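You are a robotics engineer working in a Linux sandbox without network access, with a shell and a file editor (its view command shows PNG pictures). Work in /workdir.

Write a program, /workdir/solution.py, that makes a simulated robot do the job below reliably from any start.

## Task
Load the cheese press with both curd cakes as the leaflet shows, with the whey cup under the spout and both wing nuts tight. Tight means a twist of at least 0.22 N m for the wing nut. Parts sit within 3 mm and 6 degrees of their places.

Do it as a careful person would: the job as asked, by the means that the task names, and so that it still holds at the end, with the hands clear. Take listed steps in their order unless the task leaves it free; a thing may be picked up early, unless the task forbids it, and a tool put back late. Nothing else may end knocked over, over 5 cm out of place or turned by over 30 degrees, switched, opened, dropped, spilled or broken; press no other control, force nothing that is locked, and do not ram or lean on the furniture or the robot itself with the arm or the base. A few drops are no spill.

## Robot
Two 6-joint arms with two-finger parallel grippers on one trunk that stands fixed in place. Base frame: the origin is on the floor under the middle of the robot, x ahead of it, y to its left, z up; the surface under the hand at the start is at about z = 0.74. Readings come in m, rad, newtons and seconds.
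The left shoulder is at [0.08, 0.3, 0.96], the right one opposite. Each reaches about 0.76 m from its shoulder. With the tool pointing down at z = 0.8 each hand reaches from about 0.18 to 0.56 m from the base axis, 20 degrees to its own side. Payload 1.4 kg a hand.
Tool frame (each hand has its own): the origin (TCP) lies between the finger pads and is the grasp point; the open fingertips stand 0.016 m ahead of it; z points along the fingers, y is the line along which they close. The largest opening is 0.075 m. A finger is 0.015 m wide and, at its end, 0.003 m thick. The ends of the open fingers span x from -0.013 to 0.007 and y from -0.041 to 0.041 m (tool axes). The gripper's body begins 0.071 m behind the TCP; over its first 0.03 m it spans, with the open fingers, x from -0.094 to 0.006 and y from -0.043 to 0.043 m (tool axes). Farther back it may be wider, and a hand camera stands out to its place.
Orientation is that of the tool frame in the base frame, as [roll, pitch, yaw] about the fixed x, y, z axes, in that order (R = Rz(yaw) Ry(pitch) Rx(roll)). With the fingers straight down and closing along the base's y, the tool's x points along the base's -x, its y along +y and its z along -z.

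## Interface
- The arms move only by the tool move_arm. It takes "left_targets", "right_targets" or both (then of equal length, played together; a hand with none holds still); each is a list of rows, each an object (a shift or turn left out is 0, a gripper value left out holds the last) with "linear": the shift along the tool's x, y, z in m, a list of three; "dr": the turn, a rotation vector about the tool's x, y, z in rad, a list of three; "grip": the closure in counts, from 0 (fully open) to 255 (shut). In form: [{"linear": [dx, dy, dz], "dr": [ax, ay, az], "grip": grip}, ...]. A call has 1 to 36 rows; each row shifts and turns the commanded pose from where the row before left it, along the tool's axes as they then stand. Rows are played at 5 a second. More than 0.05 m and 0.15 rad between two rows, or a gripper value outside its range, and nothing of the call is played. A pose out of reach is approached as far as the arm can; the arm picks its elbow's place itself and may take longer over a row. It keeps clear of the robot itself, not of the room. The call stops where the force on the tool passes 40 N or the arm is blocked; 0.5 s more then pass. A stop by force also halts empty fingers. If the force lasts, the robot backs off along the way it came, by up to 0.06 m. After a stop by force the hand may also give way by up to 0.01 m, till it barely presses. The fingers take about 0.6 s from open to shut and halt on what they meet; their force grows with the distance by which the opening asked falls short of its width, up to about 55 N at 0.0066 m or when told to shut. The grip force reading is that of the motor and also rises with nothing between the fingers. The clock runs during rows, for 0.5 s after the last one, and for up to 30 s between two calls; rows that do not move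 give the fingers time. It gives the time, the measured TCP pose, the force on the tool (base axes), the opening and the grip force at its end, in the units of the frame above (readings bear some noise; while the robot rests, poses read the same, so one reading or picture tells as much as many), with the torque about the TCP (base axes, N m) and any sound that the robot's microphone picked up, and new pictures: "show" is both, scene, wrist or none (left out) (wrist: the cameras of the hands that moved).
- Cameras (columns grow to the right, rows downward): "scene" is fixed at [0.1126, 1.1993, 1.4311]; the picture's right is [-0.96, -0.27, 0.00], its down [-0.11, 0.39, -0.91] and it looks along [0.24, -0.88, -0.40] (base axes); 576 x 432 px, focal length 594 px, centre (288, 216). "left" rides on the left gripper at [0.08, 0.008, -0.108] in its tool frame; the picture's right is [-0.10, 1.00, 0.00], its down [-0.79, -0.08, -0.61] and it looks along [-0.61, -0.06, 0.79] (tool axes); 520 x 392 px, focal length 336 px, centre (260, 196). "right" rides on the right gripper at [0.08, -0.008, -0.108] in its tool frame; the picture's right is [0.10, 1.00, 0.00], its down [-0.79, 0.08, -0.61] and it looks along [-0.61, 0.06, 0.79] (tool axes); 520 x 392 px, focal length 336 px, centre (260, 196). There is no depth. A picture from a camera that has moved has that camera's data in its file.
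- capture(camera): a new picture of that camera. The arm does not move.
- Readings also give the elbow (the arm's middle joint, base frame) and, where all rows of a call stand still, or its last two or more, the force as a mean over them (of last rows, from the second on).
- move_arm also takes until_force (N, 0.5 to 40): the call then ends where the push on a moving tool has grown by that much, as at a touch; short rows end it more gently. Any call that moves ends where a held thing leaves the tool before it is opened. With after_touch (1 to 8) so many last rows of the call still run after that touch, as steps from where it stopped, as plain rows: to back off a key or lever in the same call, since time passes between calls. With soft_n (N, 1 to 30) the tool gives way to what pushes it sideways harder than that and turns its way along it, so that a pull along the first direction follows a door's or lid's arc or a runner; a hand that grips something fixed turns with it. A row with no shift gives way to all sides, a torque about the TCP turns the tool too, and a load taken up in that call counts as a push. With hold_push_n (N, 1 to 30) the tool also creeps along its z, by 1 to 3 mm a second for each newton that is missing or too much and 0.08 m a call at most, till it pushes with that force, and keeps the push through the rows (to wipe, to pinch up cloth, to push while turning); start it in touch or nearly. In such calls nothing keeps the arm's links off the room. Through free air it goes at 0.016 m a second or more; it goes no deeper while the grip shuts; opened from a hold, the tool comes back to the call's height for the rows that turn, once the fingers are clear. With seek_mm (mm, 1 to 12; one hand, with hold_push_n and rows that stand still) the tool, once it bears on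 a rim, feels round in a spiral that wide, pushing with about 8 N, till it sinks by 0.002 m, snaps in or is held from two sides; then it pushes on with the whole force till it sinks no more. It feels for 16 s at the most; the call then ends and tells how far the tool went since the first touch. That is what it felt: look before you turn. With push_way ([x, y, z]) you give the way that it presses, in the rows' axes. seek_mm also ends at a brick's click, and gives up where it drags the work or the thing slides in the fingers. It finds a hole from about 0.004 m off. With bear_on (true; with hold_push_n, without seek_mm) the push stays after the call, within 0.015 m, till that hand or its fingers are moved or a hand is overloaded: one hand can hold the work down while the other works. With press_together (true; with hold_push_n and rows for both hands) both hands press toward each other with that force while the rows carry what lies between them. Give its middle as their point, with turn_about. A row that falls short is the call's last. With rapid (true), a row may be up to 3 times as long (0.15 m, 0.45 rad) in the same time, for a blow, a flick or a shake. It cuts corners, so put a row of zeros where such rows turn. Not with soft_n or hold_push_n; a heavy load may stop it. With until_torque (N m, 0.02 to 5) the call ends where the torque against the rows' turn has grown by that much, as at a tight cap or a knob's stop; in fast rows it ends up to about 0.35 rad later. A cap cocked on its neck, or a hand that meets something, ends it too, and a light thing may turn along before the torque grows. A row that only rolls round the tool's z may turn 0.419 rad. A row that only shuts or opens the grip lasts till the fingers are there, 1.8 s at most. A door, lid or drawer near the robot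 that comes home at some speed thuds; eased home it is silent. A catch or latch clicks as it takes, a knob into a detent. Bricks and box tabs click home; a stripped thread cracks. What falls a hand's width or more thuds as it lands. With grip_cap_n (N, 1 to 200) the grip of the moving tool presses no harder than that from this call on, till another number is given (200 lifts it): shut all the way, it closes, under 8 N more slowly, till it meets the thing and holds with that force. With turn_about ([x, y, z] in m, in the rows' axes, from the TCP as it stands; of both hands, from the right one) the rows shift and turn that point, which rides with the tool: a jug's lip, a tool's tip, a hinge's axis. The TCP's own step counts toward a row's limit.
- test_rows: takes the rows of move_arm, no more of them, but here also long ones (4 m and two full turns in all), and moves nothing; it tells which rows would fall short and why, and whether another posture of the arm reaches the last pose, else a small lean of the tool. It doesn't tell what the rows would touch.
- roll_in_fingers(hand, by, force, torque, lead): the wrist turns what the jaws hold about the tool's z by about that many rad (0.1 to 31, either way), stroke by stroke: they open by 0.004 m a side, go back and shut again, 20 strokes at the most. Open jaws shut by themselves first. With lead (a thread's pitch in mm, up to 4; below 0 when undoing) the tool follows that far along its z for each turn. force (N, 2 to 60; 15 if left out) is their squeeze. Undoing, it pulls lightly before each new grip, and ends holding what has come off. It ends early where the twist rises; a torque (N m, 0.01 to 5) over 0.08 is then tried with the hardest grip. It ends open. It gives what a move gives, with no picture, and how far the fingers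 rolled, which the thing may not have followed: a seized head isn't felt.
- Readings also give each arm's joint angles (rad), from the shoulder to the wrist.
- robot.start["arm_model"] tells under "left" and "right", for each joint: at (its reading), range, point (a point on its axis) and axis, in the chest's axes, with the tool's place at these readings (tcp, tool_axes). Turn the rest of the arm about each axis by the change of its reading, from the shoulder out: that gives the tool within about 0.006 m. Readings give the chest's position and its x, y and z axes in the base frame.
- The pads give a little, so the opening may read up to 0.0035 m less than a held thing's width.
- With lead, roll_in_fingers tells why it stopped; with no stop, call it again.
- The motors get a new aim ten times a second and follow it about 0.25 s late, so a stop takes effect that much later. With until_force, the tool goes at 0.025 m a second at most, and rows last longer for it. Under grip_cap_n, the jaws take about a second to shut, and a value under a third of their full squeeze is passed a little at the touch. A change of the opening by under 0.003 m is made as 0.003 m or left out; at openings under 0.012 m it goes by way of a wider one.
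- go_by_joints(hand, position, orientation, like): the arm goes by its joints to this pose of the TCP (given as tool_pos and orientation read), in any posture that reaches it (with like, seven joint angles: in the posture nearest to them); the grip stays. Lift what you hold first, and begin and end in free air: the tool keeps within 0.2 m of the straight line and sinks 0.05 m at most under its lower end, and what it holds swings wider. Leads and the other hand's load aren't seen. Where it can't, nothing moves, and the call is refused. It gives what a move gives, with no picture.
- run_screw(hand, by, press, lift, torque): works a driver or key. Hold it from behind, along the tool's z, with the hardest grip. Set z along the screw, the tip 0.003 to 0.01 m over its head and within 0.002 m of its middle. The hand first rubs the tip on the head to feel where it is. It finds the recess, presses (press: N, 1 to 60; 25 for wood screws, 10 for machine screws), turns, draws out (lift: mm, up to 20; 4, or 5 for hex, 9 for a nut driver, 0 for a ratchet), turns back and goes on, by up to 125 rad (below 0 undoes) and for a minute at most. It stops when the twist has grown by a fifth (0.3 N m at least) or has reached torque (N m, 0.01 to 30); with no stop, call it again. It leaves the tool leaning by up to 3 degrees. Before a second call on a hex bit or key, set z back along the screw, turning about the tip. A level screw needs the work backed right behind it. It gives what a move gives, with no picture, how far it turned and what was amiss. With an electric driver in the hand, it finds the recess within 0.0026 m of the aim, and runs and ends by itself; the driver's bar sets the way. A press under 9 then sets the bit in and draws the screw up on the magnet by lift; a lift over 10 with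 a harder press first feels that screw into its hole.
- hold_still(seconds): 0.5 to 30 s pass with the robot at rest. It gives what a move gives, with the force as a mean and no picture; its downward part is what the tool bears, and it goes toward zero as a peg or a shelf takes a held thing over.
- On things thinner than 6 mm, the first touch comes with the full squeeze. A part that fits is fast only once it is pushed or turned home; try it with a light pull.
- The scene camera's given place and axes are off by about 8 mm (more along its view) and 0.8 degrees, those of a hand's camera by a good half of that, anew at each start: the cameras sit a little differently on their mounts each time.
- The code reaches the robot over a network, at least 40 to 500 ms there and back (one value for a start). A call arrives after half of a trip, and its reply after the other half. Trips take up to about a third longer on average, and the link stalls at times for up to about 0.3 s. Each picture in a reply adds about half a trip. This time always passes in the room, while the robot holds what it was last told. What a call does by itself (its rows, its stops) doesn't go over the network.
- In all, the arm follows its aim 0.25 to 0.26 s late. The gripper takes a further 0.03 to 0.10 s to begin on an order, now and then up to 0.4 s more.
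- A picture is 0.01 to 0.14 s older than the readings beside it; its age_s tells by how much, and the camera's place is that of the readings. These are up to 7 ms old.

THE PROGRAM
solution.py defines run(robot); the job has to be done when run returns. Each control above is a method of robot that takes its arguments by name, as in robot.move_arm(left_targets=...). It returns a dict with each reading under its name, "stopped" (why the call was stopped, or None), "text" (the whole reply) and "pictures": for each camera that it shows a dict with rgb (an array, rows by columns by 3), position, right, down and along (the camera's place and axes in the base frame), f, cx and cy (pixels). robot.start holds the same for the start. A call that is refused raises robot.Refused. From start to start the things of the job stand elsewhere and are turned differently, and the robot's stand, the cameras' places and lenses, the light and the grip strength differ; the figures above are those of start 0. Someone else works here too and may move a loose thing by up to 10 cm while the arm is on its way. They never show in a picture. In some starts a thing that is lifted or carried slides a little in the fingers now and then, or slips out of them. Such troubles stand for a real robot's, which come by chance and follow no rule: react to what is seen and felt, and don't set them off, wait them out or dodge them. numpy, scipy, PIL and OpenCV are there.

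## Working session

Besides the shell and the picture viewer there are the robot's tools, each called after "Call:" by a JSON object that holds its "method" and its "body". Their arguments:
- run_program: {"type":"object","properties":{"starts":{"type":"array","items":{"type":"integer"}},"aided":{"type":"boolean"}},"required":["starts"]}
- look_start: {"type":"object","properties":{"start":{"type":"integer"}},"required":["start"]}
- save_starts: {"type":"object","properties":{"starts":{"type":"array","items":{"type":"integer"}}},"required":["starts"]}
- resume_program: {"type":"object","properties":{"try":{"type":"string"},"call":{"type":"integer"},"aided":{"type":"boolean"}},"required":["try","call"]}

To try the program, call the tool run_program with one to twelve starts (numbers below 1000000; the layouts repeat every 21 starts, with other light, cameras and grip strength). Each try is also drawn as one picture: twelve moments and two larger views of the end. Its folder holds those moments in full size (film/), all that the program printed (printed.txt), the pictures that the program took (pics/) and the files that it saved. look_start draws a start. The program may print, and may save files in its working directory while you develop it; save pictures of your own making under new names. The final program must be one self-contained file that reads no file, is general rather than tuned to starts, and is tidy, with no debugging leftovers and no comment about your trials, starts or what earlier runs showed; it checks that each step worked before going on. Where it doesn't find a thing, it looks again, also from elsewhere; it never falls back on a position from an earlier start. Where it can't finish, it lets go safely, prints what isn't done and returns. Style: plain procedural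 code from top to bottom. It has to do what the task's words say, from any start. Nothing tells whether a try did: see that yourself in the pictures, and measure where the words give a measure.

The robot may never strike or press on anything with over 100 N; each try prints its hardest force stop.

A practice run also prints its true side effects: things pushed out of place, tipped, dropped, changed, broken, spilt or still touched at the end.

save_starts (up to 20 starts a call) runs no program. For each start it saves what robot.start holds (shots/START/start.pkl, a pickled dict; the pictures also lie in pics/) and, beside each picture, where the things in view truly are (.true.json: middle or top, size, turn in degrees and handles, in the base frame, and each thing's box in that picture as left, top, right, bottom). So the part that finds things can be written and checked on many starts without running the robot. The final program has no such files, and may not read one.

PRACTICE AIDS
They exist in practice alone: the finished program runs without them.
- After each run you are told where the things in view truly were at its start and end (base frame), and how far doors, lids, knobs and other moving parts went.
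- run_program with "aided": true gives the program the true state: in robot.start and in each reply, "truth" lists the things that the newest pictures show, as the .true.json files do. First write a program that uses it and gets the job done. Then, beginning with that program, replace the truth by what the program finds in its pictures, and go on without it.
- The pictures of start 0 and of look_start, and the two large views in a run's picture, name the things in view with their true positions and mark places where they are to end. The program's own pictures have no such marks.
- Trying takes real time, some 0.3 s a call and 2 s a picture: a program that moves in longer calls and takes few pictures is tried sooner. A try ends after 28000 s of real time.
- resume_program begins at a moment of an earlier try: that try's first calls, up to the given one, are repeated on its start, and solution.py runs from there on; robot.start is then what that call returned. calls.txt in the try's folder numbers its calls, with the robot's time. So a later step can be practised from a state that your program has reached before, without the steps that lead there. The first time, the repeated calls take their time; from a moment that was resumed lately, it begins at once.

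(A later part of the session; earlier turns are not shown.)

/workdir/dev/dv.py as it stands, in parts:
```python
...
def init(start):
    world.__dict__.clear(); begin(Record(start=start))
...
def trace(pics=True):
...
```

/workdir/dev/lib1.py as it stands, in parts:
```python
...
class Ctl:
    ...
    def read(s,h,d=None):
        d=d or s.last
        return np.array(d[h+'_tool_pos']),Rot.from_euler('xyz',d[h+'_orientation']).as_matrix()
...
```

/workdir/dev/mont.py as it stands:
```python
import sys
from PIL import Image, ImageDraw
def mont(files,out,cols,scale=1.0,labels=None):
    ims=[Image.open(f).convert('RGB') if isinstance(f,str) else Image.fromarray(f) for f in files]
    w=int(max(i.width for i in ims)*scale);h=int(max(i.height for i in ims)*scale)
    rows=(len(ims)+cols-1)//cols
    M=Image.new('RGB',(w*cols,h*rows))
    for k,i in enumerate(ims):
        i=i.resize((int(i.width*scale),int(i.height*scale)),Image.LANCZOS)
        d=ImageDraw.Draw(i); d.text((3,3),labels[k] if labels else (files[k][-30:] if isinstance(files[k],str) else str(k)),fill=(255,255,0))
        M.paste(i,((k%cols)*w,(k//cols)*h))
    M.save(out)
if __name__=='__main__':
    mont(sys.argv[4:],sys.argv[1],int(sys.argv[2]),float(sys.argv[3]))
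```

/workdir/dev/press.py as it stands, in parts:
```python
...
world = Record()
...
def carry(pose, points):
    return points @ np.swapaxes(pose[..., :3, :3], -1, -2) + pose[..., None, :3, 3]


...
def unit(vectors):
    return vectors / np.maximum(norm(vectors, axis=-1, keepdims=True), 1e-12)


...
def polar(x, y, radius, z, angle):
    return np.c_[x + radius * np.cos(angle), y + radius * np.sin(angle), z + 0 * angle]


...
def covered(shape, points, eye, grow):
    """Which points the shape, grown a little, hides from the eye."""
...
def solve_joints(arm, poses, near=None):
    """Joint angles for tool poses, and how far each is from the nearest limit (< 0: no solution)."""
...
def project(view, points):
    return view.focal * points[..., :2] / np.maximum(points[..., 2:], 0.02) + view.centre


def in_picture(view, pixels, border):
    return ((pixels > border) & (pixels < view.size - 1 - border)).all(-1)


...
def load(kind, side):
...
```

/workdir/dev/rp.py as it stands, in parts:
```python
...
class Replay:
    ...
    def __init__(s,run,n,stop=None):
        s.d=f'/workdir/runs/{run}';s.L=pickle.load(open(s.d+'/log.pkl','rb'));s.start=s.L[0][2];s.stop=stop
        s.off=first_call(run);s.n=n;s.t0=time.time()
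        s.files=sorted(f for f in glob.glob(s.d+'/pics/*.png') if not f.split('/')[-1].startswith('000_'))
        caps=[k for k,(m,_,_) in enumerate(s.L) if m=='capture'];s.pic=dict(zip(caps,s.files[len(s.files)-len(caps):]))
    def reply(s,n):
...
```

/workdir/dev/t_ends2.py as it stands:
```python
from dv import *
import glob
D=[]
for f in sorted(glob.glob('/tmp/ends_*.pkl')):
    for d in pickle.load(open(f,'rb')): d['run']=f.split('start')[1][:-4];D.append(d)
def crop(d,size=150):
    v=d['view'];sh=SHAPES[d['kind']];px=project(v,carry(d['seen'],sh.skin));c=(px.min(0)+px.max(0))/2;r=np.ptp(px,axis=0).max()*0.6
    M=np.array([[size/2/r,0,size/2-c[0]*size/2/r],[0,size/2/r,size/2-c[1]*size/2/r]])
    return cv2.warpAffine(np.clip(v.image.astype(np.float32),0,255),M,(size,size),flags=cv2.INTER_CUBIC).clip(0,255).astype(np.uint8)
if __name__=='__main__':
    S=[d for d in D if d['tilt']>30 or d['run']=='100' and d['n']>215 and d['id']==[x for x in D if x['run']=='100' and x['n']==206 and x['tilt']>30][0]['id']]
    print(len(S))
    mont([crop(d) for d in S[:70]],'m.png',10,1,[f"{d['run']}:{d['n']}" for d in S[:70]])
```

View /workdir/m.png

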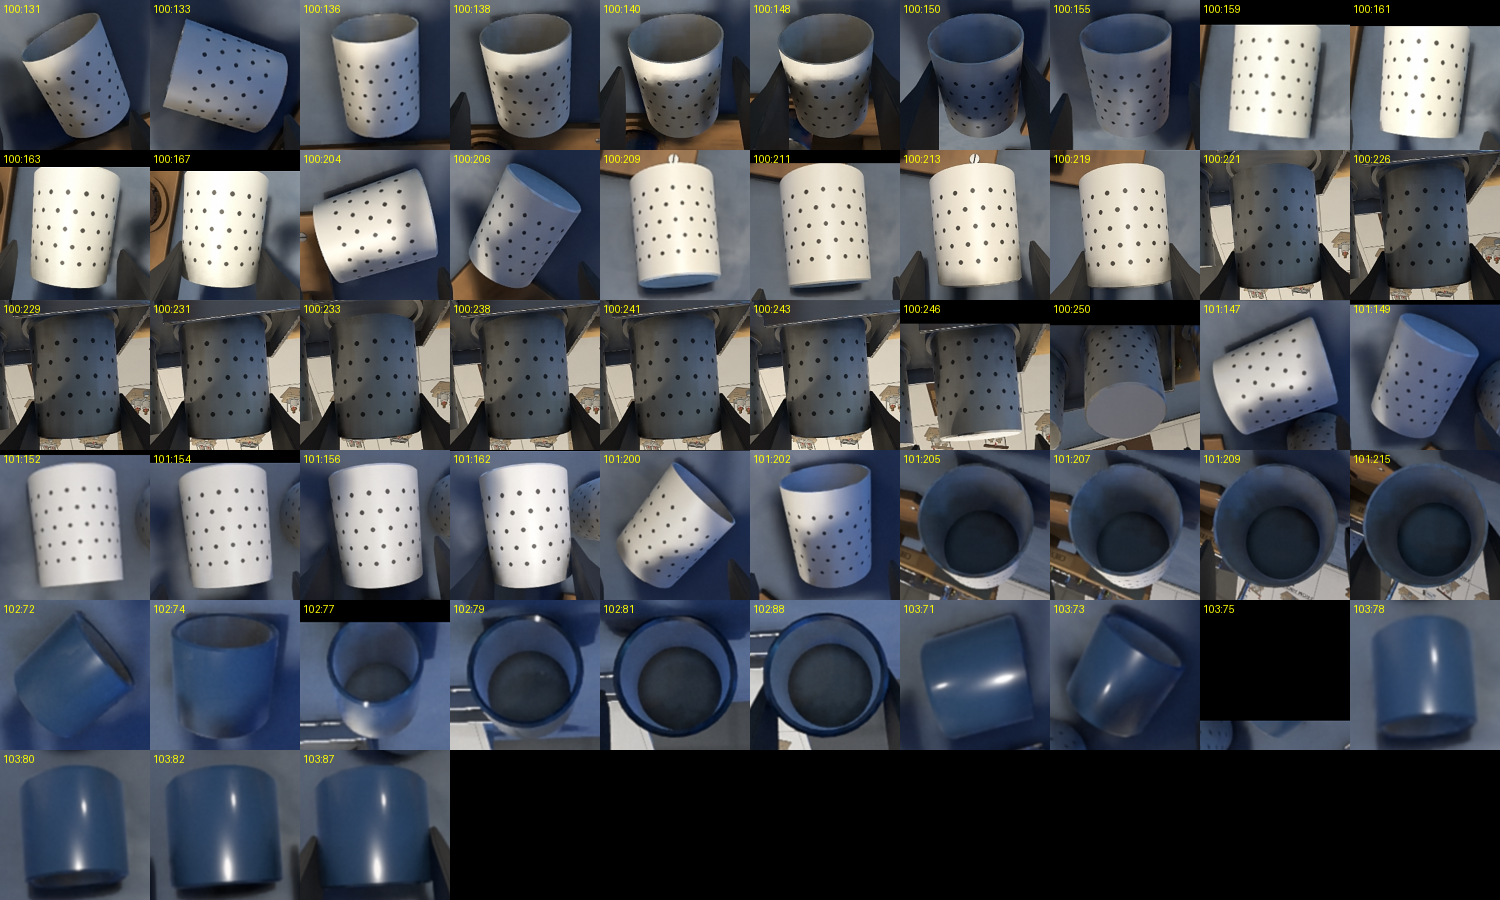

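```bash
cd /workdir && cat > dev/t_ends3.py <<'E'
from t_ends2 import *
bad=[x for x in D if x['run']=='100' and x['n']==206 and x['tilt']>30][0]['id']
def ends(d):
    v,sh,seen=d['view'],SHAPES[d['kind']],d['seen'];img=v.image.astype(np.float32);eye=inv(seen)[:3,3]
    _,_,inner,outer,z0,z1=sh.tubes[0];out=[]
    for z,s in((z1,1),(0,-1)):
        cos=s*unit(eye-(0,0,z))[2]
        if cos<0.25: continue
        ang=np.linspace(0,2*np.pi,48,endpoint=False)
        def at(r):
            p=carry(seen,polar(0,0,r,z,ang));px=project(v,p);ok=in_picture(v,px,3)
            for o,a,m in d['others']: ok&=~covered(o,carry(inv(a),p),inv(a)[:3,3],m)
            return np.log(10+cv2.remap(img,px[None].astype(np.float32),None,cv2.INTER_LINEAR)[0]),ok,px
        S=[at(r) for r in (0.3*inner,0.55*inner,0.8*inner,inner-0.002,(inner+outer)/2,outer+0.002)]
        ok=np.all([x[1] for x in S],0)
        if ok.sum()<20: continue
        disc=np.array([x[0][ok] for x in S[:3]])
        var=np.median(norm(disc-np.median(disc.reshape(-1,3),0),axis=2))
        a,r,b=[x[0][ok] for x in S[3:]]
        ridge=norm(r-np.clip(r,np.minimum(a,b),np.maximum(a,b)),axis=1)
        radial=np.median(norm(S[3][0][ok]-S[0][0][ok],axis=1))
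        isopen=(s==1)!=(d['run']=='100' and d['n']>195 and d['id']==bad)
        out.append((d['kind'],isopen,d['run'],d['n'],cos,norm(eye),var,np.percentile(ridge,75),radial,ok.sum()))
    return out
R=[r for d in D for r in ends(d)]
for r in R:
    if not r[1]: print(*r[:4],np.array(r[4:]).round(3).tolist())
for k in('mould','cup'):
    A=np.array([r[4:] for r in R if r[0]==k and r[1]]);print(k,len(A));np.set_printoptions(precision=3)
    print(np.percentile(A,[0,1,5,20,50],axis=0))
    for r in sorted([r for r in R if r[0]==k and r[1]],key=lambda r:r[6])[:8]: print(*r[:4],np.array(r[4:]).round(3).tolist())
E
cd dev && python3 t_ends3.py
```

```text
mould False 100 250 [0.64, 0.251, 0.013, 0.073, 0.022, 48.0]
mould 51
[[ 0.258  0.121  0.093  0.046  0.143 20.   ]
 [ 0.259  0.124  0.093  0.05   0.163 22.   ]
 [ 0.27   0.151  0.112  0.079  0.214 24.5  ]
 [ 0.34   0.193  0.133  0.198  0.265 37.   ]
 [ 0.512  0.263  0.168  0.55   0.31  48.   ]]
mould True 49 135 [0.489, 0.284, 0.093, 0.55, 0.282, 48.0]
mould True 101 227 [0.555, 0.298, 0.093, 0.943, 0.265, 48.0]
mould True 47 160 [0.337, 0.267, 0.108, 0.558, 0.452, 48.0]
mould True 101 124 [0.428, 0.279, 0.117, 0.945, 0.356, 48.0]
mould True 101 156 [0.653, 0.211, 0.121, 1.156, 0.266, 24.0]
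mould True 100 248 [0.546, 0.284, 0.122, 0.927, 0.232, 40.0]
mould True 103 69 [0.707, 0.371, 0.124, 1.115, 0.268, 24.0]
mould True 101 229 [0.324, 0.218, 0.125, 0.685, 0.446, 48.0]
cup 74
[[ 0.253  0.159  0.046  0.009  0.109 20.   ]
 [ 0.253  0.159  0.069  0.018  0.112 22.19 ]
 [ 0.264  0.159  0.091  0.111  0.122 24.   ]
 [ 0.302  0.169  0.115  0.29   0.179 31.   ]
 [ 0.569  0.204  0.179  0.526  0.253 39.   ]]
cup True 47 126 [0.298, 0.454, 0.046, 0.009, 0.113, 45.0]
cup True 101 194 [0.751, 0.336, 0.078, 0.382, 0.462, 28.0]
cup True 102 96 [0.963, 0.215, 0.081, 0.934, 0.167, 48.0]
cup True 49 157 [0.253, 0.405, 0.089, 0.216, 0.215, 48.0]
cup True 101 223 [0.834, 0.244, 0.092, 0.809, 0.117, 20.0]
cup True 101 227 [0.506, 0.336, 0.097, 0.5, 0.139, 44.0]
cup True 102 49 [0.543, 0.278, 0.099, 0.53, 0.207, 48.0]
cup True 101 229 [0.308, 0.265, 0.099, 0.306, 0.244, 48.0]
```

```bash
cd /workdir/dev && sed -i 's/if cos<0.25/if cos<0.12/; s/inner-0.002,/inner-0.004,/; s/key=lambda r:r\[6\]/key=lambda r:r[8]/' t_ends3.py && python3 t_ends3.py && python3 - <<'E'
from t_ends2 import *
for d in D:
    if d['tilt']>30 and not d['held']: print(d['run'],d['n'],d['kind'],unit(inv(d['seen'])[:3,3]-SHAPES[d['kind']].middle)[2].round(2),end=' | ')
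E
```

```text
mould False 100 206 [0.195, 0.214, 0.091, 0.067, 0.091, 48.0]
mould False 100 209 [0.149, 0.288, 0.063, 0.03, 0.108, 48.0]
mould False 100 250 [0.64, 0.251, 0.013, 0.081, 0.018, 48.0]
mould False 101 149 [0.196, 0.189, 0.063, 0.012, 0.048, 48.0]
mould 66
[[ 0.122  0.121  0.078  0.044  0.129 20.   ]
 [ 0.129  0.125  0.088  0.048  0.141 22.6  ]
 [ 0.159  0.164  0.106  0.067  0.185 25.5  ]
 [ 0.231  0.193  0.131  0.227  0.218 35.   ]
 [ 0.424  0.231  0.168  0.494  0.264 48.   ]]
mould True 103 73 [0.66, 0.263, 0.136, 0.25, 0.129, 25.0]
mould True 100 119 [0.133, 0.258, 0.078, 0.424, 0.148, 28.0]
mould True 49 154 [0.231, 0.205, 0.106, 0.338, 0.162, 48.0]
mould True 100 148 [0.512, 0.179, 0.242, 0.118, 0.184, 48.0]
mould True 101 200 [0.149, 0.213, 0.133, 0.054, 0.19, 48.0]
mould True 100 250 [0.586, 0.267, 0.149, 0.817, 0.205, 48.0]
mould True 100 136 [0.689, 0.359, 0.157, 0.948, 0.206, 27.0]
mould True 101 134 [0.122, 0.223, 0.162, 0.088, 0.206, 48.0]
cup 107
[[ 0.159  0.148  0.046  0.     0.072 20.   ]
 [ 0.159  0.148  0.078  0.001  0.087 23.   ]
 [ 0.167  0.151  0.089  0.049  0.111 26.   ]
 [ 0.195  0.159  0.118  0.256  0.164 31.   ]
 [ 0.325  0.19   0.182  0.511  0.247 39.   ]]
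cup True 101 227 [0.506, 0.336, 0.097, 0.511, 0.072, 44.0]
cup True 102 90 [0.989, 0.18, 0.108, 1.095, 0.087, 48.0]
cup True 100 150 [0.555, 0.222, 0.236, 0.444, 0.09, 29.0]
cup True 102 96 [0.963, 0.215, 0.081, 0.934, 0.107, 48.0]
cup True 47 126 [0.298, 0.454, 0.046, 0.03, 0.108, 45.0]
cup True 101 229 [0.308, 0.265, 0.099, 0.415, 0.109, 48.0]
cup True 100 202 [0.535, 0.461, 0.151, 0.213, 0.116, 43.0]
cup True 103 73 [0.24, 0.21, 0.151, 0.048, 0.121, 48.0]
100 131 mould 0.43 | 100 133 mould 0.2 | 100 136 mould 0.4 | 100 138 mould 0.56 | 100 140 mould 0.65 | 100 155 mould 0.57 | 100 159 mould 0.15 | 100 161 mould 0.11 | 100 163 mould 0.01 | 100 204 mould 0.06 | 100 206 mould 0.36 | 100 209 mould 0.27 | 100 211 mould 0.23 | 100 213 mould 0.12 | 101 147 mould -0.12 | 101 149 mould -0.36 | 101 152 mould 0.14 | 101 154 mould 0.08 | 101 156 mould -0.03 | 101 200 mould 0.32 | 101 202 mould 0.42 | 101 205 mould 0.97 | 101 207 mould 0.97 | 101 209 mould 0.99 | 102 72 cup 0.28 | 102 74 cup 0.43 | 102 77 cup 0.89 | 102 79 cup 0.97 | 102 81 cup 0.99 | 103 71 cup 0.07 | 103 73 cup 0.34 | 103 75 cup 0.38 | 103 78 cup 0.33 | 103 80 cup 0.29 | 103 82 cup 0.19 | 
```

```bash
cd /workdir/dev && sed -i 's/if cos<0.12/if cos<0.4/; s/inner-0.004,/outer-0.0023,/' t_ends3.py && python3 t_ends3.py; cd ..; cat dev/src/84_bar.py dev/src/86_nuts.py
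```

```text
mould False 100 250 [0.64, 0.251, 0.013, 0.069, 0.028, 48.0]
mould 35
[[ 0.413  0.127  0.093  0.098  0.176 20.   ]
 [ 0.416  0.131  0.093  0.101  0.182 21.36 ]
 [ 0.426  0.156  0.11   0.111  0.203 24.   ]
 [ 0.494  0.191  0.13   0.209  0.274 32.8  ]
 [ 0.653  0.244  0.175  0.549  0.354 48.   ]]
mould True 103 73 [0.66, 0.263, 0.136, 0.222, 0.176, 25.0]
mould True 101 223 [0.957, 0.231, 0.345, 0.958, 0.195, 48.0]
mould True 100 138 [0.413, 0.212, 0.19, 0.258, 0.206, 48.0]
mould True 100 148 [0.512, 0.179, 0.242, 0.098, 0.209, 48.0]
mould True 100 140 [0.495, 0.182, 0.234, 0.281, 0.224, 48.0]
mould True 100 155 [0.421, 0.211, 0.168, 0.206, 0.258, 48.0]
mould True 101 156 [0.653, 0.211, 0.121, 1.115, 0.274, 24.0]
mould True 100 136 [0.689, 0.359, 0.157, 0.912, 0.275, 27.0]
cup 49
[[ 0.406  0.16   0.078  0.001  0.283 20.   ]
 [ 0.407  0.163  0.079  0.005  0.294 21.44 ]
 [ 0.493  0.168  0.094  0.029  0.326 23.4  ]
 [ 0.561  0.176  0.108  0.086  0.397 28.6  ]
 [ 0.757  0.222  0.179  0.141  0.606 38.   ]]
cup True 101 141 [0.493, 0.469, 0.103, 0.043, 0.283, 28.0]
cup True 47 49 [0.562, 0.268, 0.1, 0.13, 0.307, 48.0]
cup True 100 202 [0.535, 0.461, 0.151, 0.04, 0.321, 43.0]
cup True 101 145 [0.515, 0.487, 0.179, 0.001, 0.332, 34.0]
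cup True 102 122 [0.406, 0.206, 0.155, 0.298, 0.349, 48.0]
cup True 102 77 [0.871, 0.284, 0.179, 0.171, 0.36, 35.0]
cup True 101 198 [0.558, 0.45, 0.137, 0.009, 0.382, 40.0]
cup True 102 49 [0.543, 0.278, 0.099, 0.188, 0.382, 48.0]
# ---------------------------------------------------------------- the bar

FLAT = hold((0.080, 0, 0.008), 0.016, 200, spare=0.026)
BAR_REST = 0.169
HANDED = np.array([0.001, 0.001, 0.001, 0.03, 0.03, 0.03])
ON_RODS = np.array([0.0005, 0.0005, 0.0015, 0.01, 0.015, 0.004])


def plan_bar(bar, giver):
    """One hand lifts the bar by its sides.  No arm reaches over the rods with that grip,
    so the other hand takes it over in the air, by its top and bottom."""
    taker = other_than(giver)
    side = taker.side
    grips = np.array([leaning(FLAT.point + (0.02 * skew, -0.003 * side, 0), side * (skew - np.pi / 2), np.pi / 2,
                              side * np.pi / 2) @ frame(-PAD) for skew in np.radians([-5, 5, 12])])
    seat = world.press.pose @ upright(0, 0, BAR_REST, side * np.pi / 2)
    seated = grip_costs(taker, bar, seat, grips, 0.05, FLAT.width + 0.010)
    meetings = [upright(x, side * y, 1.0, side * yaw) for x in (0.36, 0.41) for y in (-0.13, -0.08) for yaw in (0.9, 1.2)]
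    costs = np.array([seated + grip_costs(taker, bar, meeting, grips, 0, FLAT.opening) for meeting in meetings])
    meeting, grip = np.unravel_index(costs.argmin(), costs.shape)
    plan = plan_move(giver, bar, meetings[meeting], 0, (0, np.pi))
    plan.cost += costs.min()
    plan.flip = upright(0, 0, 0, plan.turn)
    plan.meeting, plan.second = meetings[meeting] @ plan.flip, plan.flip @ grips[grip]
    return plan


def pass_bar(plan):
    bar, giver, taker = plan.thing, plan.arm, other_than(plan.arm)
    travel(giver, plan.meeting @ inv(bar.pose))
    sight(giver, bar)
    set_grip(taker, FLAT.opening)
    travel(taker, backed(place_of(bar) @ plan.second, 0.06))
    sight(taker, bar)
    settle(taker, backed(place_of(bar) @ plan.second, 0.04), np.eye(4), 0.002, SQUARE, 3)
    follow(taker, straight(taker, place_of(bar) @ plan.second), 0.012)
    sight(giver, bar)
    sight(taker, bar)
    settle(taker, place_of(bar) @ plan.second @ frame(PAD), frame(PAD), 0.0012, (1, 1, 1, 0.06, 0.06, 0.04), 5)
    shut_on(taker, bar, Record(**{**vars(FLAT), 'point': carry(plan.flip, FLAT.point[None])[0]}))
    bar.flip = plan.flip
    loosen(bar, HANDED, inv(bar.pose))
    set_grip(giver, OPEN)
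    draw_back(giver)
    look(giver, bar)
    sight(taker, bar)


def hole_of(bar, side):
    """The frame, in the held bar, of the hole for the rod on one side."""
    return bar.flip @ frame((side * bar.holder.side * ROD_Y, 0, 0))


def hole_height(bar, side):
    return (on_press(bar) @ hole_of(bar, side))[2, 3] - ROD_TOP


def bar_pose(bar, height, slope, aside, skew=0.0):
    """The bar with its near hole so high over the top of its rod, and its far end raised."""
    side = bar.holder.side
    near = rod_frame(side, ROD_TOP + height, side * np.pi / 2 + skew) @ frame(turn=(0, slope, 0))
    return shifted(near, aside) @ inv(hole_of(bar, side))


def see_bar(bar):
    look(other_than(bar.holder), bar)
    look(bar.holder, bar)


def ease_bar(bar, pose, step):
    follow(bar.holder, straight(bar.holder, pose @ inv(bar.pose)), step, free=False)
    see_bar(bar)


def onto_near_rod(bar):
    """Slip the near hole over its rod; gives how far aside from where it was seen it went on."""
    arm, hole, weights = bar.holder, hole_of(bar, bar.holder.side), (1, 1, 0.4, 0.06, 0.015, 0.05)
    for aside in 0.0009 * ASIDE:
        for _ in range(5):
            see_bar(bar)
            goal = bar_pose(bar, 0, 0.035, aside - 0.0025 * sinking(arm, bar)[0]) @ hole
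            if settle(arm, goal, bar.pose @ hole, 0.0004, weights, 0):
                break
            settle(arm, goal, bar.pose @ hole, 0.0005, weights, 4)
        follow(arm, [joints_of(arm) + sinking(arm, bar)[1] * (hole_height(bar, arm.side) + 0.005)], 0.004, free=False)
        see_bar(bar)
        if hole_height(bar, arm.side) < -0.0025:
            return aside
        rise(arm, 0.008)
    raise Trouble('the bar does not go over the first rod')


def onto_far_rod(bar, aside):
    """Swing the bar about the near rod and lower its far hole; gives the skew at which that went on."""
    arm, hole, weights = bar.holder, hole_of(bar, -bar.holder.side), (1, 0.3, 0.3, 0.05, 0.015, 0.15)
    for skew in 0.0045 * np.array([0, 0, 1, -1, 2, -2]):
        for _ in range(4):
            goal = bar_pose(bar, -0.005, 0.035, aside, skew) @ hole
            if settle(arm, goal, bar.pose @ hole, 0.0005, weights, 0):
                break
            settle(arm, goal, bar.pose @ hole, 0.0005, weights, 3, False)
            see_bar(bar)
        ease_bar(bar, bar_pose(bar, -0.007, -0.005, aside, skew), 0.002)
        if hole_height(bar, -arm.side) < -0.003:
            return skew
        ease_bar(bar, bar_pose(bar, -0.005, 0.04, aside, skew), 0.004)
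    raise Trouble('the bar does not go over the second rod')


def thread_bar(bar):
    """Put the bar over both rods, down onto the followers."""
    arm, watcher = bar.holder, other_than(bar.holder)
    rest(watcher)
    travel(arm, bar_pose(bar, 0.018, 0.035, 0) @ inv(bar.pose))
    watch_rod(watcher, -arm.side)
    aside = onto_near_rod(bar)
    skew = onto_far_rod(bar, aside)
    ease_bar(bar, bar_pose(bar, BAR_REST - ROD_TOP - 0.001, 0, aside, skew), 0.004)
    if max(hole_height(bar, side) for side in SIDES) > BAR_REST - ROD_TOP + 0.012:
        raise Trouble('the bar jams on the rods')
    lying = upright(0, 0, BAR_REST, arm.side * np.pi / 2) @ bar.flip
    let_go(arm, rod_frame(0, BAR_REST)[2, 3])
    tie_to_press(bar, lying, ON_RODS)
    look(watcher, bar)
    sight(arm, bar)
    if on_press(bar)[2, 3] + ROD_Y * tilt_of(on_press(bar)) > BAR_REST + 0.006:
        raise Trouble('the bar does not lie on the followers')


# ---------------------------------------------------------------- the wing nuts

THREAD_START, PITCH = 0.192, 0.00125
ON_ROD = np.array([0.0004, 0.0004, 0.0005, 0.003, 0.003, 0.03])
LOOKING, TURNING = 0.84, 1.36  # leans of the hand
SWING = 1.18
ON_HUB, WEDGED = 0.0182, 0.034  # openings of the hand
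FULL = 55
TIGHT, FIRM = 0.7, 1.1  # twists as read, well above the 0.22 asked for, because joint friction blurs them
TIP = frame(FINGER_BACK[0] * (1, 0, 1))


def bearing_of(arm, nut):
    return np.arctan2(*(nut.pose[:3, 3] - arm.base)[1::-1])


def heading_of(arm):
    return np.arctan2(*tool_of(arm)[1::-1, 2])


def gap_under(nut):
    return (inv(all_of('bar')[0].pose) @ nut.pose)[2, 3] - SHAPES['bar'].high[2]


def around_nut(nut, heading, lean, height):
    """The tool with both wings of a nut between its fingers, and their tips so high over its foot."""
    return upright(*nut.pose[:3, 3], heading) @ leaning((0.021, 0, height), 0, lean) @ inv(TIP)


def swing(arm, nut, heading, lean, height):
    """Carry the fingers round a nut.  It does no harm if they slide off its hub."""
    now = (heading_of(arm), np.arccos(-tool_of(arm)[2, 2]))
    stops = np.linspace(now, (heading, lean), int(norm(np.subtract(now, (heading, lean))) / 0.2) + 2)[1:]
    path = through(arm, [around_nut(nut, *stop, height) for stop in stops])
    try:
        follow(arm, path, 0.033, free=False)
    except Slipped:
        pass


def see_nut(arm, nut):
    """Measure how high a nut is on its rod and how it is turned."""
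    view = steady_view(arm)
    measure(view, world.press, 0.5, True)
    measure(view, all_of('bar')[0], 0.5, True)
    believed = upright(0, arm.side * ROD_Y, min(on_press(nut)[2, 3], THREAD_START), yaw_of(on_press(nut)))
    seen, others = inv(camera_of(view)) @ world.press.pose @ believed, blockers(view, nut)
    prior, turns = np.diag(np.square(ON_ROD * (1.5, 1.5, 1.5, 1, 1, 1))), np.radians(np.arange(-90, 90, 7.5))
    fits = [fit_edges(view, nut.shape, seen @ upright(0, 0, 0, turn), prior, others) for turn in turns]
    scores = [fit.share - 0.05 * abs(turn) if fit else 0 for fit, turn in zip(fits, turns)]
    best = np.argmax(scores)
    if scores[best] < 0.5:
        raise Trouble(f'the {arm.name} nut is not seen on its rod')
    tie_to_press(nut, believed @ upright(0, 0, 0, turns[best] + fits[best].x[5]), ON_ROD)
    measure(view, nut, 0.5)


def twist_on(arm, nut):
    """The torque with which the nut resists being tightened."""
    twists = []
    for _ in range(3):
        take_reading(world.robot.hold_still(seconds=1.3))
        torque, force = world.reading[arm.name + '_wrist_torque'], world.reading[arm.name + '_contact_force']
        twists.append(torque + np.cross(tool_of(arm)[:3, 3] - nut.pose[:3, 3], force))
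    return np.mean(twists, axis=0)[2]


def drive_nut(arm, nut, heading, end, height):
    """Shut the fingers on the wings at a slant and swing round; tells whether the nut is tight.
    A nut that resists pries the fingers apart, so their squeeze limits the twist.
    It is tight when it no longer creeps under a firm twist."""
    step, force = (0.45, 28) if gap_under(nut) < 0.002 else (np.pi, 15)
    set_grip(arm, 0, force)
    if arm.opening > WEDGED:
        force = FULL
        heading = end = max(heading - 0.3, end)
        set_grip(arm, 0, force)
        swing(arm, nut, heading, TURNING, height)
    for _ in range(30):
        if arm.opening < ON_HUB:
            if heading <= end:
                break
            heading = max(heading - step, end)
            swing(arm, nut, heading, TURNING, height)
            continue
        before = arm.opening
        twist = twist_on(arm, nut)
        if arm.opening > ON_HUB and twist < FIRM and force < FULL:
            force *= 1.41
            set_grip(arm, 0, force)
        elif before - arm.opening < 0.00025:
            return twist > TIGHT
    return False


def stroke(arm, nut):
    """Turn a nut by up to half a turn and look at it again; tells whether it is tight."""
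    middle = bearing_of(arm, nut)
    end = middle - SWING
    wings = end + 0.45 + (yaw_of(nut.pose) - 0.45 - end) % np.pi
    heading = np.clip(wings - 0.6, end, middle + SWING)
    height, tight = np.clip(0.004 - gap_under(nut), 0.001, 0.004), False
    swing(arm, nut, heading, TURNING, height + 0.005)
    if settle(arm, around_nut(nut, heading, TURNING, height) @ TIP, TIP, 0.0018, (0.4, 0.4, 1, 0.01, 0.01, 0.01), 3):
        tight = drive_nut(arm, nut, heading, end, height)
        turned = heading_of(arm) + np.arcsin(min(arm.opening / 0.046, 1)) - wings
        nut.pose = nut.pose @ upright(0, 0, PITCH * turned / (2 * np.pi), turned)
        set_grip(arm, 0.06)
    swing(arm, nut, middle, LOOKING, 0.007)
    see_nut(arm, nut)
    return tight


def screw(side, level):
    """Turn a nut till it is tight or down to a level; tells whether it is tight, and whether it turned."""
    arm, nut = world.arms[side < 0], world.placed['nut', side]
    rest(other_than(arm))
    set_grip(arm, 0.06)
    travel(arm, backed(around_nut(nut, bearing_of(arm, nut), LOOKING, 0.007), 0.06))
    look(arm)
    follow(arm, straight(arm, backed(tool_of(arm), -0.06)), 0.012)
    see_nut(arm, nut)
    yaw = yaw_of(nut.pose)
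    for count in range(30):
        tight = stroke(arm, nut)
        if tight or on_press(nut)[2, 3] < level:
            draw_back(arm, 0.06)
            return tight, count > 0 or not tight or abs(wrapped(yaw_of(nut.pose) - yaw, np.pi)) > 0.15
    raise Trouble(f'the {arm.name} nut does not go down')


def tighten_nuts():
    """Run the nuts down evenly, the higher one first, so that the bar stays level, till neither gives any more."""
    loose = set(SIDES)
    for _ in range(20):
        heights = {side: on_press(world.placed['nut', side])[2, 3] for side in SIDES}
        side = max(loose, key=heights.get)
        near = on_press(all_of('bar')[0])[2, 3] + SHAPES['bar'].high[2] + 0.002
        level = near if heights[side] > near + 0.001 else heights[-side] - 0.0002 if -side in loose else near - 0.004
        tight, turned = screw(side, level)
        if turned:
            loose.add(-side)
        if tight:
            loose.remove(side)
        if not loose:
            return
    raise Trouble('the nuts keep giving')
```

```bash
cd /workdir && cat > dev/seq.py <<'E'
# montage of the pictures of a run between two calls: seq.py run a b cols scale
import glob,sys
sys.path.insert(0,'/workdir/dev')
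from mont import mont
def pics(run):
    caps=[(int(l.split()[0]),float(l.split()[1])) for l in open(f'/workdir/runs/{run}/calls.txt') if 'capture' in l]
    fs=sorted(f for f in glob.glob(f'/workdir/runs/{run}/pics/*.png') if '/000_' not in f)
    return list(zip(caps[len(caps)-len(fs):],fs))
if __name__=='__main__':
    sel=[(c,f) for c,f in pics(sys.argv[1]) if int(sys.argv[2])<=c[0]<=int(sys.argv[3])]
    mont([f for c,f in sel],'/workdir/m.png',int(sys.argv[4]),float(sys.argv[5]),[f'{c[0]} {c[1]:.0f}s {f.split("_")[-1][0]}' for c,f in sel]);print(len(sel))
E
python3 dev/seq.py 035_start49 170 250 8 0.38; cd dev; python3 - <<'E'
from dv import *
from seq import pics
import json
init(pickle.load(open('/workdir/runs/036_start49/log.pkl','rb'))[0][2]);arm=world.arms[1];print(arm.limits)
for c,f in pics('035_start49'):
    if c[0]>=190 and 'right' in f:
        j=json.load(open(f[:-3]+'json'));C=np.eye(4);C[:3,:3]=np.c_[j['right'],j['down'],j['along']];C[:3,3]=j['position']
        T=C@inv(arm.mount);arm.stand=np.eye(4);q,r=solve_joints(arm,T);print(c,T[:3,3].round(3).tolist(),T[:3,2],q[0],r)
E
```

```text
23
[[-2.58 -1.54  0.03 -1.54  0.03 -2.06]
 [ 3.02  2.06  3.05  1.54  3.11  2.06]]
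(190, 379.7) [0.54, 0.038, 0.931] [ 0.5   0.4  -0.77] [ 0.6   0.83  0.97  0.65  1.52 -0.04] [0.51]
(195, 387.5) [0.535, 0.035, 0.924] [ 0.56  0.44 -0.7 ] [ 0.6   0.71  1.24  0.4   1.53 -0.04] [0.79]
(197, 390.4) [0.536, 0.035, 0.917] [ 0.57  0.45 -0.69] [ 0.6   0.7   1.3   0.33  1.52 -0.04] [0.84]
(199, 394.1) [0.538, 0.036, 0.904] [ 0.58  0.46 -0.67] [ 0.6   0.71  1.35  0.25  1.52 -0.04] [0.89]
(201, 396.7) [0.54, 0.037, 0.933] [ 0.59  0.46 -0.66] [ 0.6   0.68  1.29  0.32  1.52 -0.04] [0.84]
(206, 404.6) [0.538, 0.034, 0.926] [ 0.5   0.42 -0.76] [ 0.6   0.79  1.05  0.59  1.51 -0.1 ] [0.6]
(210, 410.5) [0.536, 0.032, 0.925] [ 0.5   0.41 -0.76] [ 0.6   0.79  1.05  0.6   1.51 -0.11] [0.6]
(212, 414.1) [0.536, 0.031, 0.92] [ 0.51  0.39 -0.76] [ 0.6   0.79  1.08  0.58  1.54 -0.06] [0.62]
(214, 416.4) [0.539, 0.032, 0.932] [ 0.52  0.39 -0.76] [ 0.6   0.79  1.04  0.61  1.54 -0.06] [0.58]
(219, 424.3) [0.532, 0.033, 0.925] [ 0.49  0.41 -0.77] [ 0.6   0.79  1.05  0.61  1.51 -0.09] [0.6]
(224, 431.9) [0.539, 0.037, 0.923] [ 0.44  0.39 -0.81] [ 0.6   0.91  0.82  0.78  1.5  -0.11] [0.36]
(229, 439.7) [0.539, 0.038, 0.924] [ 0.45  0.39 -0.8 ] [ 0.6   0.91  0.82  0.78  1.5  -0.11] [0.36]
(231, 442.1) [0.541, 0.038, 0.925] [ 0.45  0.4  -0.8 ] [ 0.6   0.91  0.82  0.77  1.5  -0.11] [0.36]
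(233, 445.9) [0.541, 0.038, 0.913] [ 0.48  0.36 -0.8 ] [ 0.61  0.9   0.88  0.72  1.55 -0.04] [0.43]
(235, 449.6) [0.541, 0.038, 0.908] [ 0.46  0.34 -0.82] [ 0.61  0.94  0.81  0.77  1.56 -0.03] [0.36]
(237, 452.2) [0.542, 0.036, 0.929] [ 0.47  0.34 -0.82] [ 0.61  0.95  0.71  0.86  1.56 -0.04] [0.25]
(239, 454.6) [0.54, 0.039, 0.926] [ 0.44  0.36 -0.82] [ 0.61  0.98  0.67  0.89  1.53 -0.06] [0.21]
```

View /workdir/m.png

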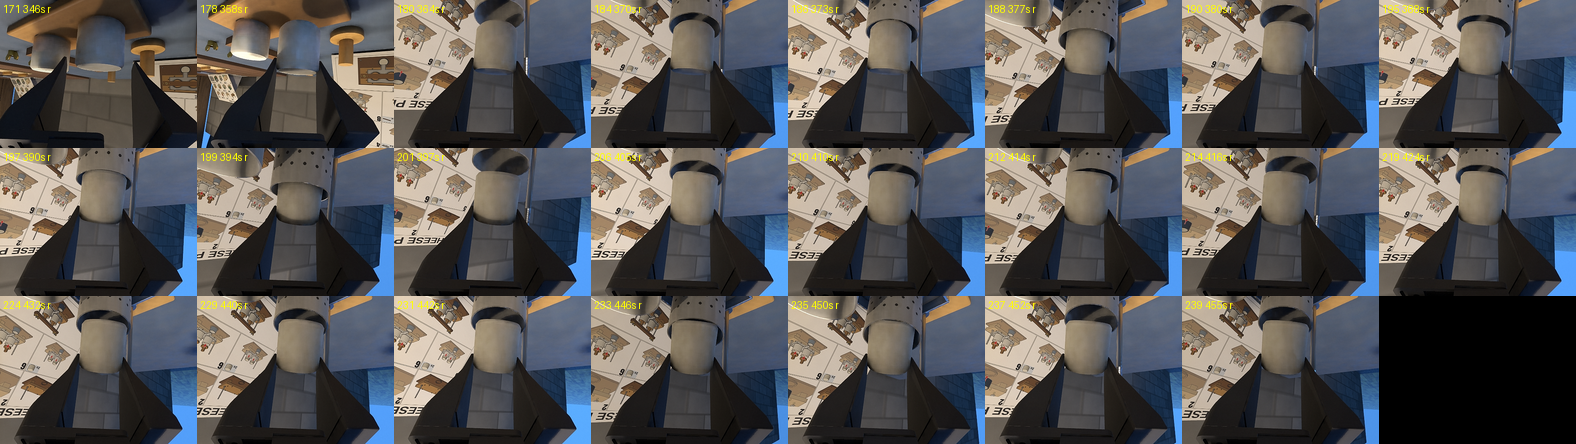

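```bash
cd /workdir && python3 - <<'E'
import glob,re,collections
C=collections.Counter()
for d in sorted(glob.glob('runs/03[2346]*')):
    try: L=open(d+'/trace.txt').read().split('\n')
    except OSError: continue
    for i,l in enumerate(L):
        if 'LINED' in l: C['L',l.split('LINED')[1].split()[0]]+=1
        if 'BLOCKED' in l:
            k=l.split('BLOCKED')[1].split()[0];C['B',k]+=1
            if k=='cake':
                j=i-1
                while 'look' not in L[j]: j-=1
                m=j
                while 'LINED' not in L[m]: m-=1
                print(d[5:],sum('look' in x for x in L[m:i]),L[j][L[j].index('cake est'):][:120].replace('  ',' '))
print(sorted(C.items()))
E
python3 - <<'E'
import sys;sys.path.insert(0,'/workdir/dev')
from seq import *
a=[(c,f) for c,f in pics('035_start49') if c[0] in (184,186,188,197,199,235)]
mont([f for c,f in a],'/workdir/m.png',3,1,[str(c) for c,f in a])
E
```

```text
033_start56 1 cake est [599.  43.2 897.3] yaw -19.8 tilt 0.4 | true [589. 43. 897.] yaw -99.0 tilt 1
[(('B', 'cake'), 1), (('B', 'cup'), 7), (('B', 'follower'), 2), (('B', 'mould'), 15), (('B', 'nut'), 1), (('B', 'pan'), 3), (('L', 'cake'), 39), (('L', 'cup'), 46), (('L', 'follower'), 38), (('L', 'mould'), 69), (('L', 'nut'), 34), (('L', 'pan'), 29)]
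```

View /workdir/m.png

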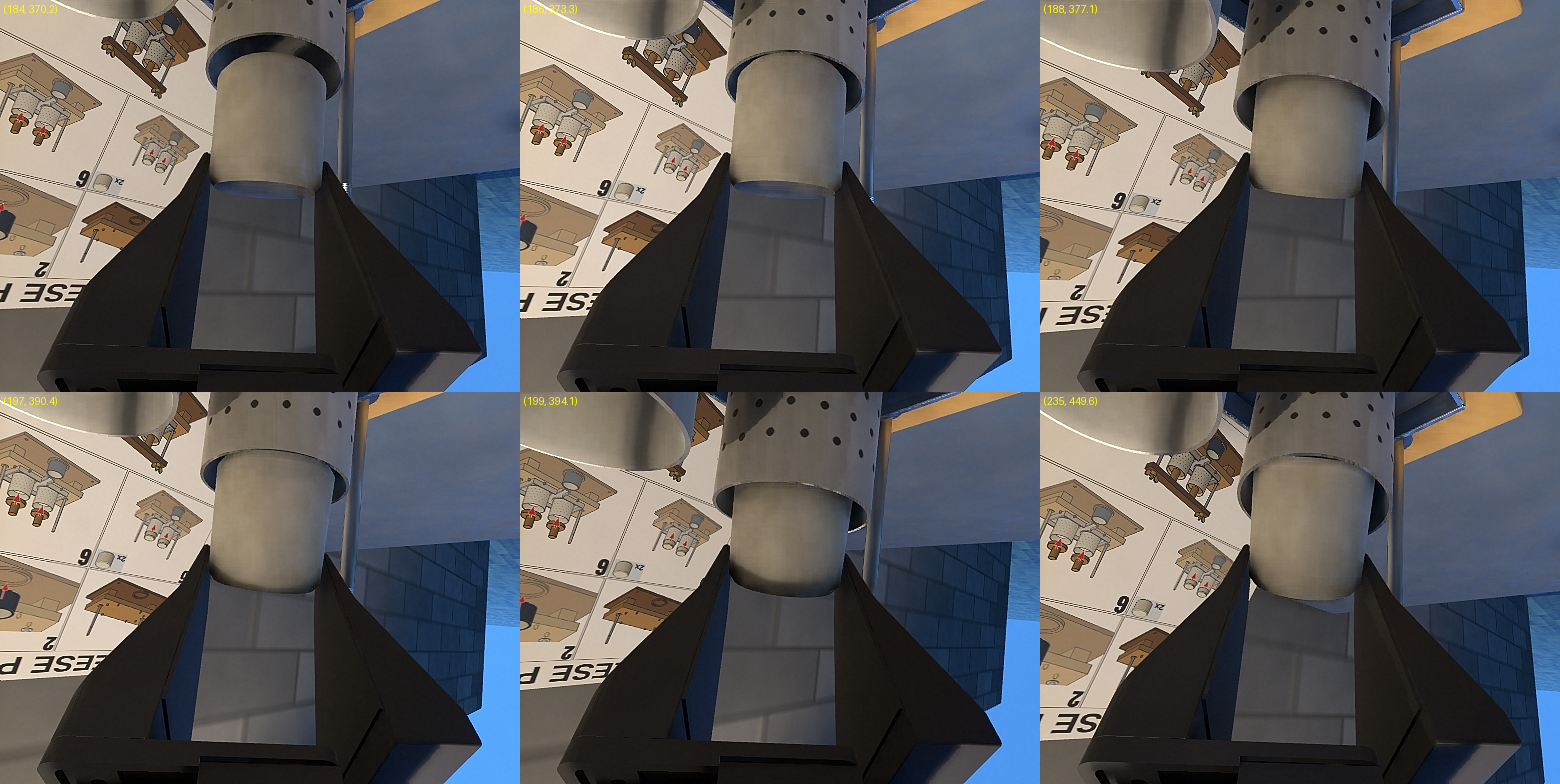

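```bash
cd /workdir && python3 dev/seq.py 035_start51 46 150 8 0.38; cp m.png m2.png;  python3 dev/seq.py 035_start47 125 260 8 0.38
```

```text
34
41
```

View /workdir/m2.png

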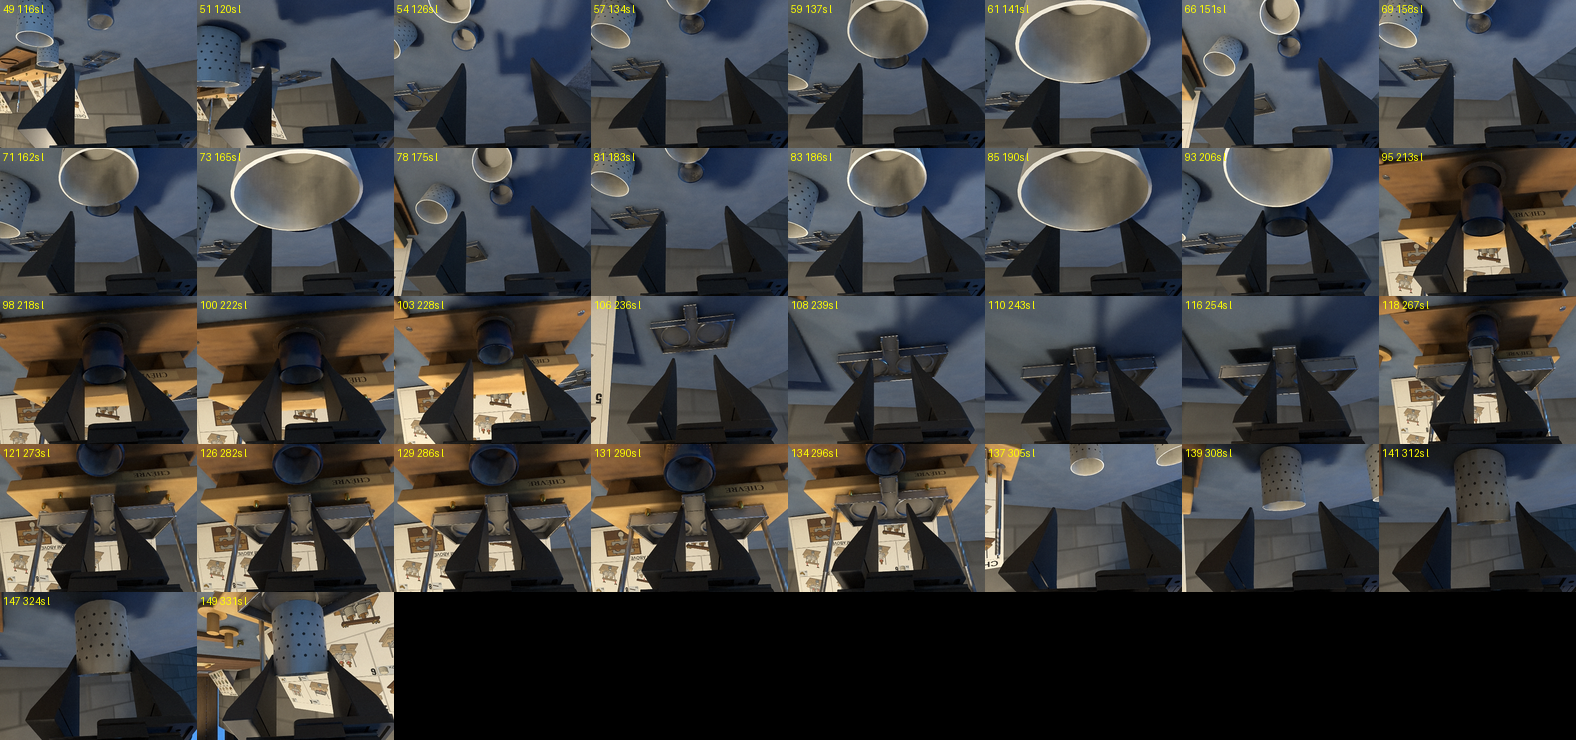

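View /workdir/m.png

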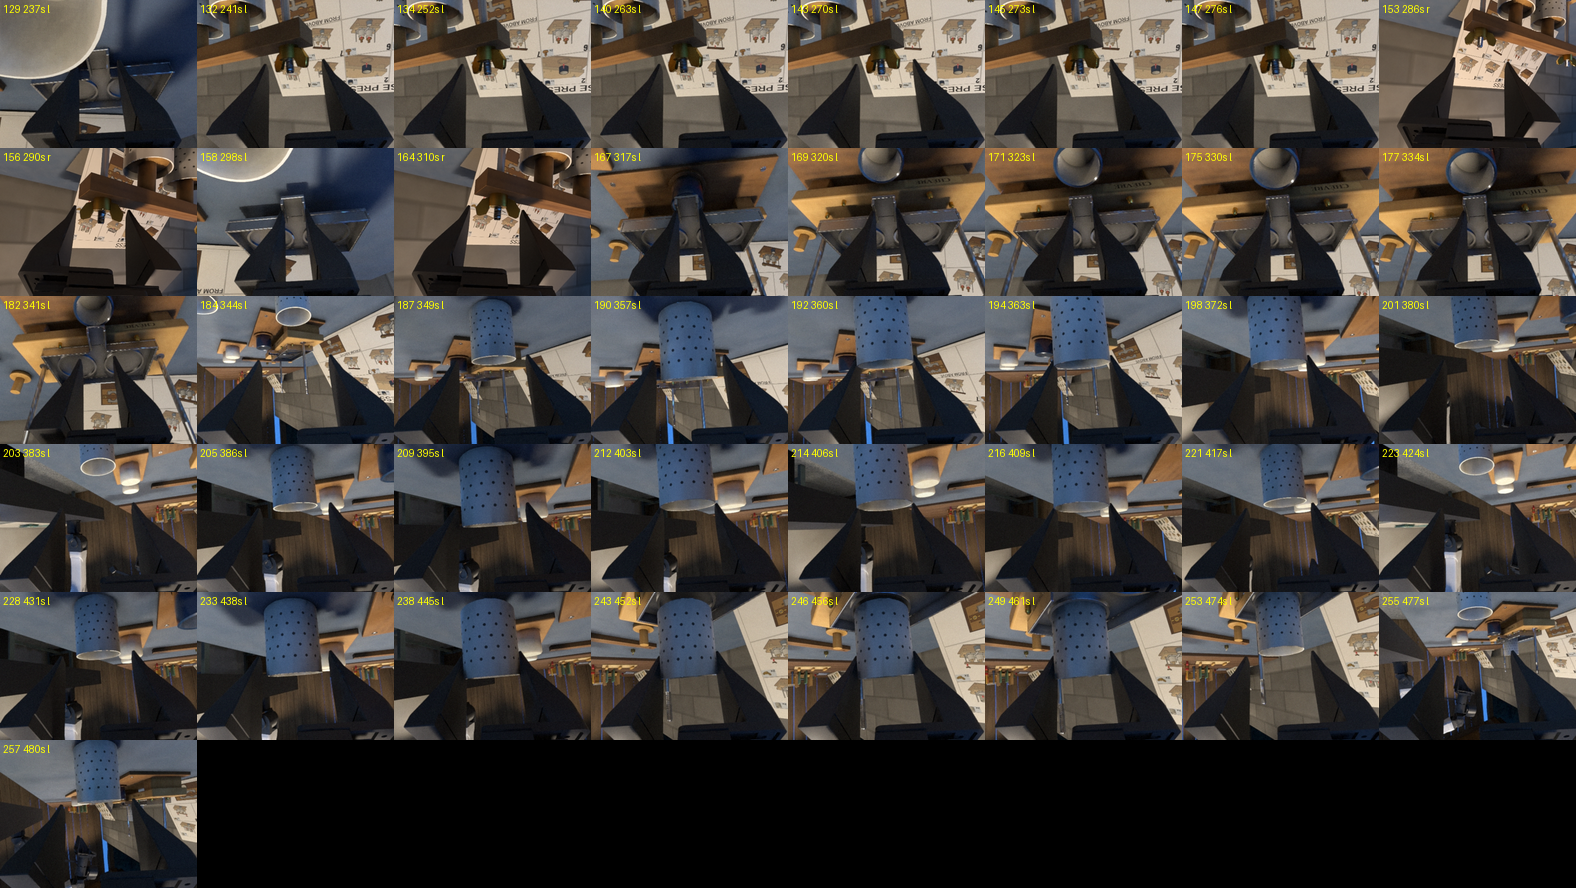

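```bash
cd /workdir && sed -i "s|if '/000_' not in f)|if '/000_' not in f);fs.sort(key=lambda f:int(f.split('/')[-1].split('_')[0]))|" dev/seq.py && sed -i "s|        caps=\[k for k|        s.files.sort(key=lambda f:int(f.split('/')[-1].split('_')[0]))\n        caps=[k for k|" dev/rp.py && python3 dev/seq.py 035_start47 140 262 8 0.38; awk '$4=="capture"{if(p&&$1-p>0)printf "%d ",$1; p=$1}' runs/035_start46/calls.txt | tail -c 900; echo; grep -c hold_still runs/035_start*/calls.txt
```

```text
38
 111 113 118 120 123 126 128 130 137 140 145 150 152 155 159 161 163 169 171 175 177 179 182 184 187 189 191 197 199 202 204 206 209 211 214 216 218 225 227 232 237 242 244 246 249 252 254 256 263 265 269 272 274 276 278 281 284 286 288 296 298 301 304 305 314 315 319 320 325 326 331 332 334 335 339 340 342 343 345 346 349 350 354 356 358 363 366 367 372 373 377 378 380 382 385 389 391 393 399 401 406 410 412 414 418 421 422 427 428 433 434 436 437 439 441 444 448 450 457 465 472 484 495 506 515 524 531 538 549 554 556 563 570 584 591 599 610 621 631 642 650 655 657 669 674 676 687 692 694 709 722 727 729 746 761 766 768 776 787 798 809 821 834 847 860 871 884 896 907 919 931 943 954 967 979 990 1001 1013 1025 1036 1048 1060 1071 1082 1094 1105 1118 1124 1126 1136 1152 1157 1159 1170 1182 1193 1205 1217 1229 1240 1251 1263 1275 1280 1282 1290 1323 1328 1330 1340 1350 1361 1366 1368 1392 
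runs/035_start41/calls.txt:152
runs/035_start45/calls.txt:150
runs/035_start46/calls.txt:213
runs/035_start47/calls.txt:129
runs/035_start48/calls.txt:63
runs/035_start49/calls.txt:0
runs/035_start51/calls.txt:39
runs/035_start52/calls.txt:0
runs/035_start53/calls.txt:69
runs/035_start54/calls.txt:43
```

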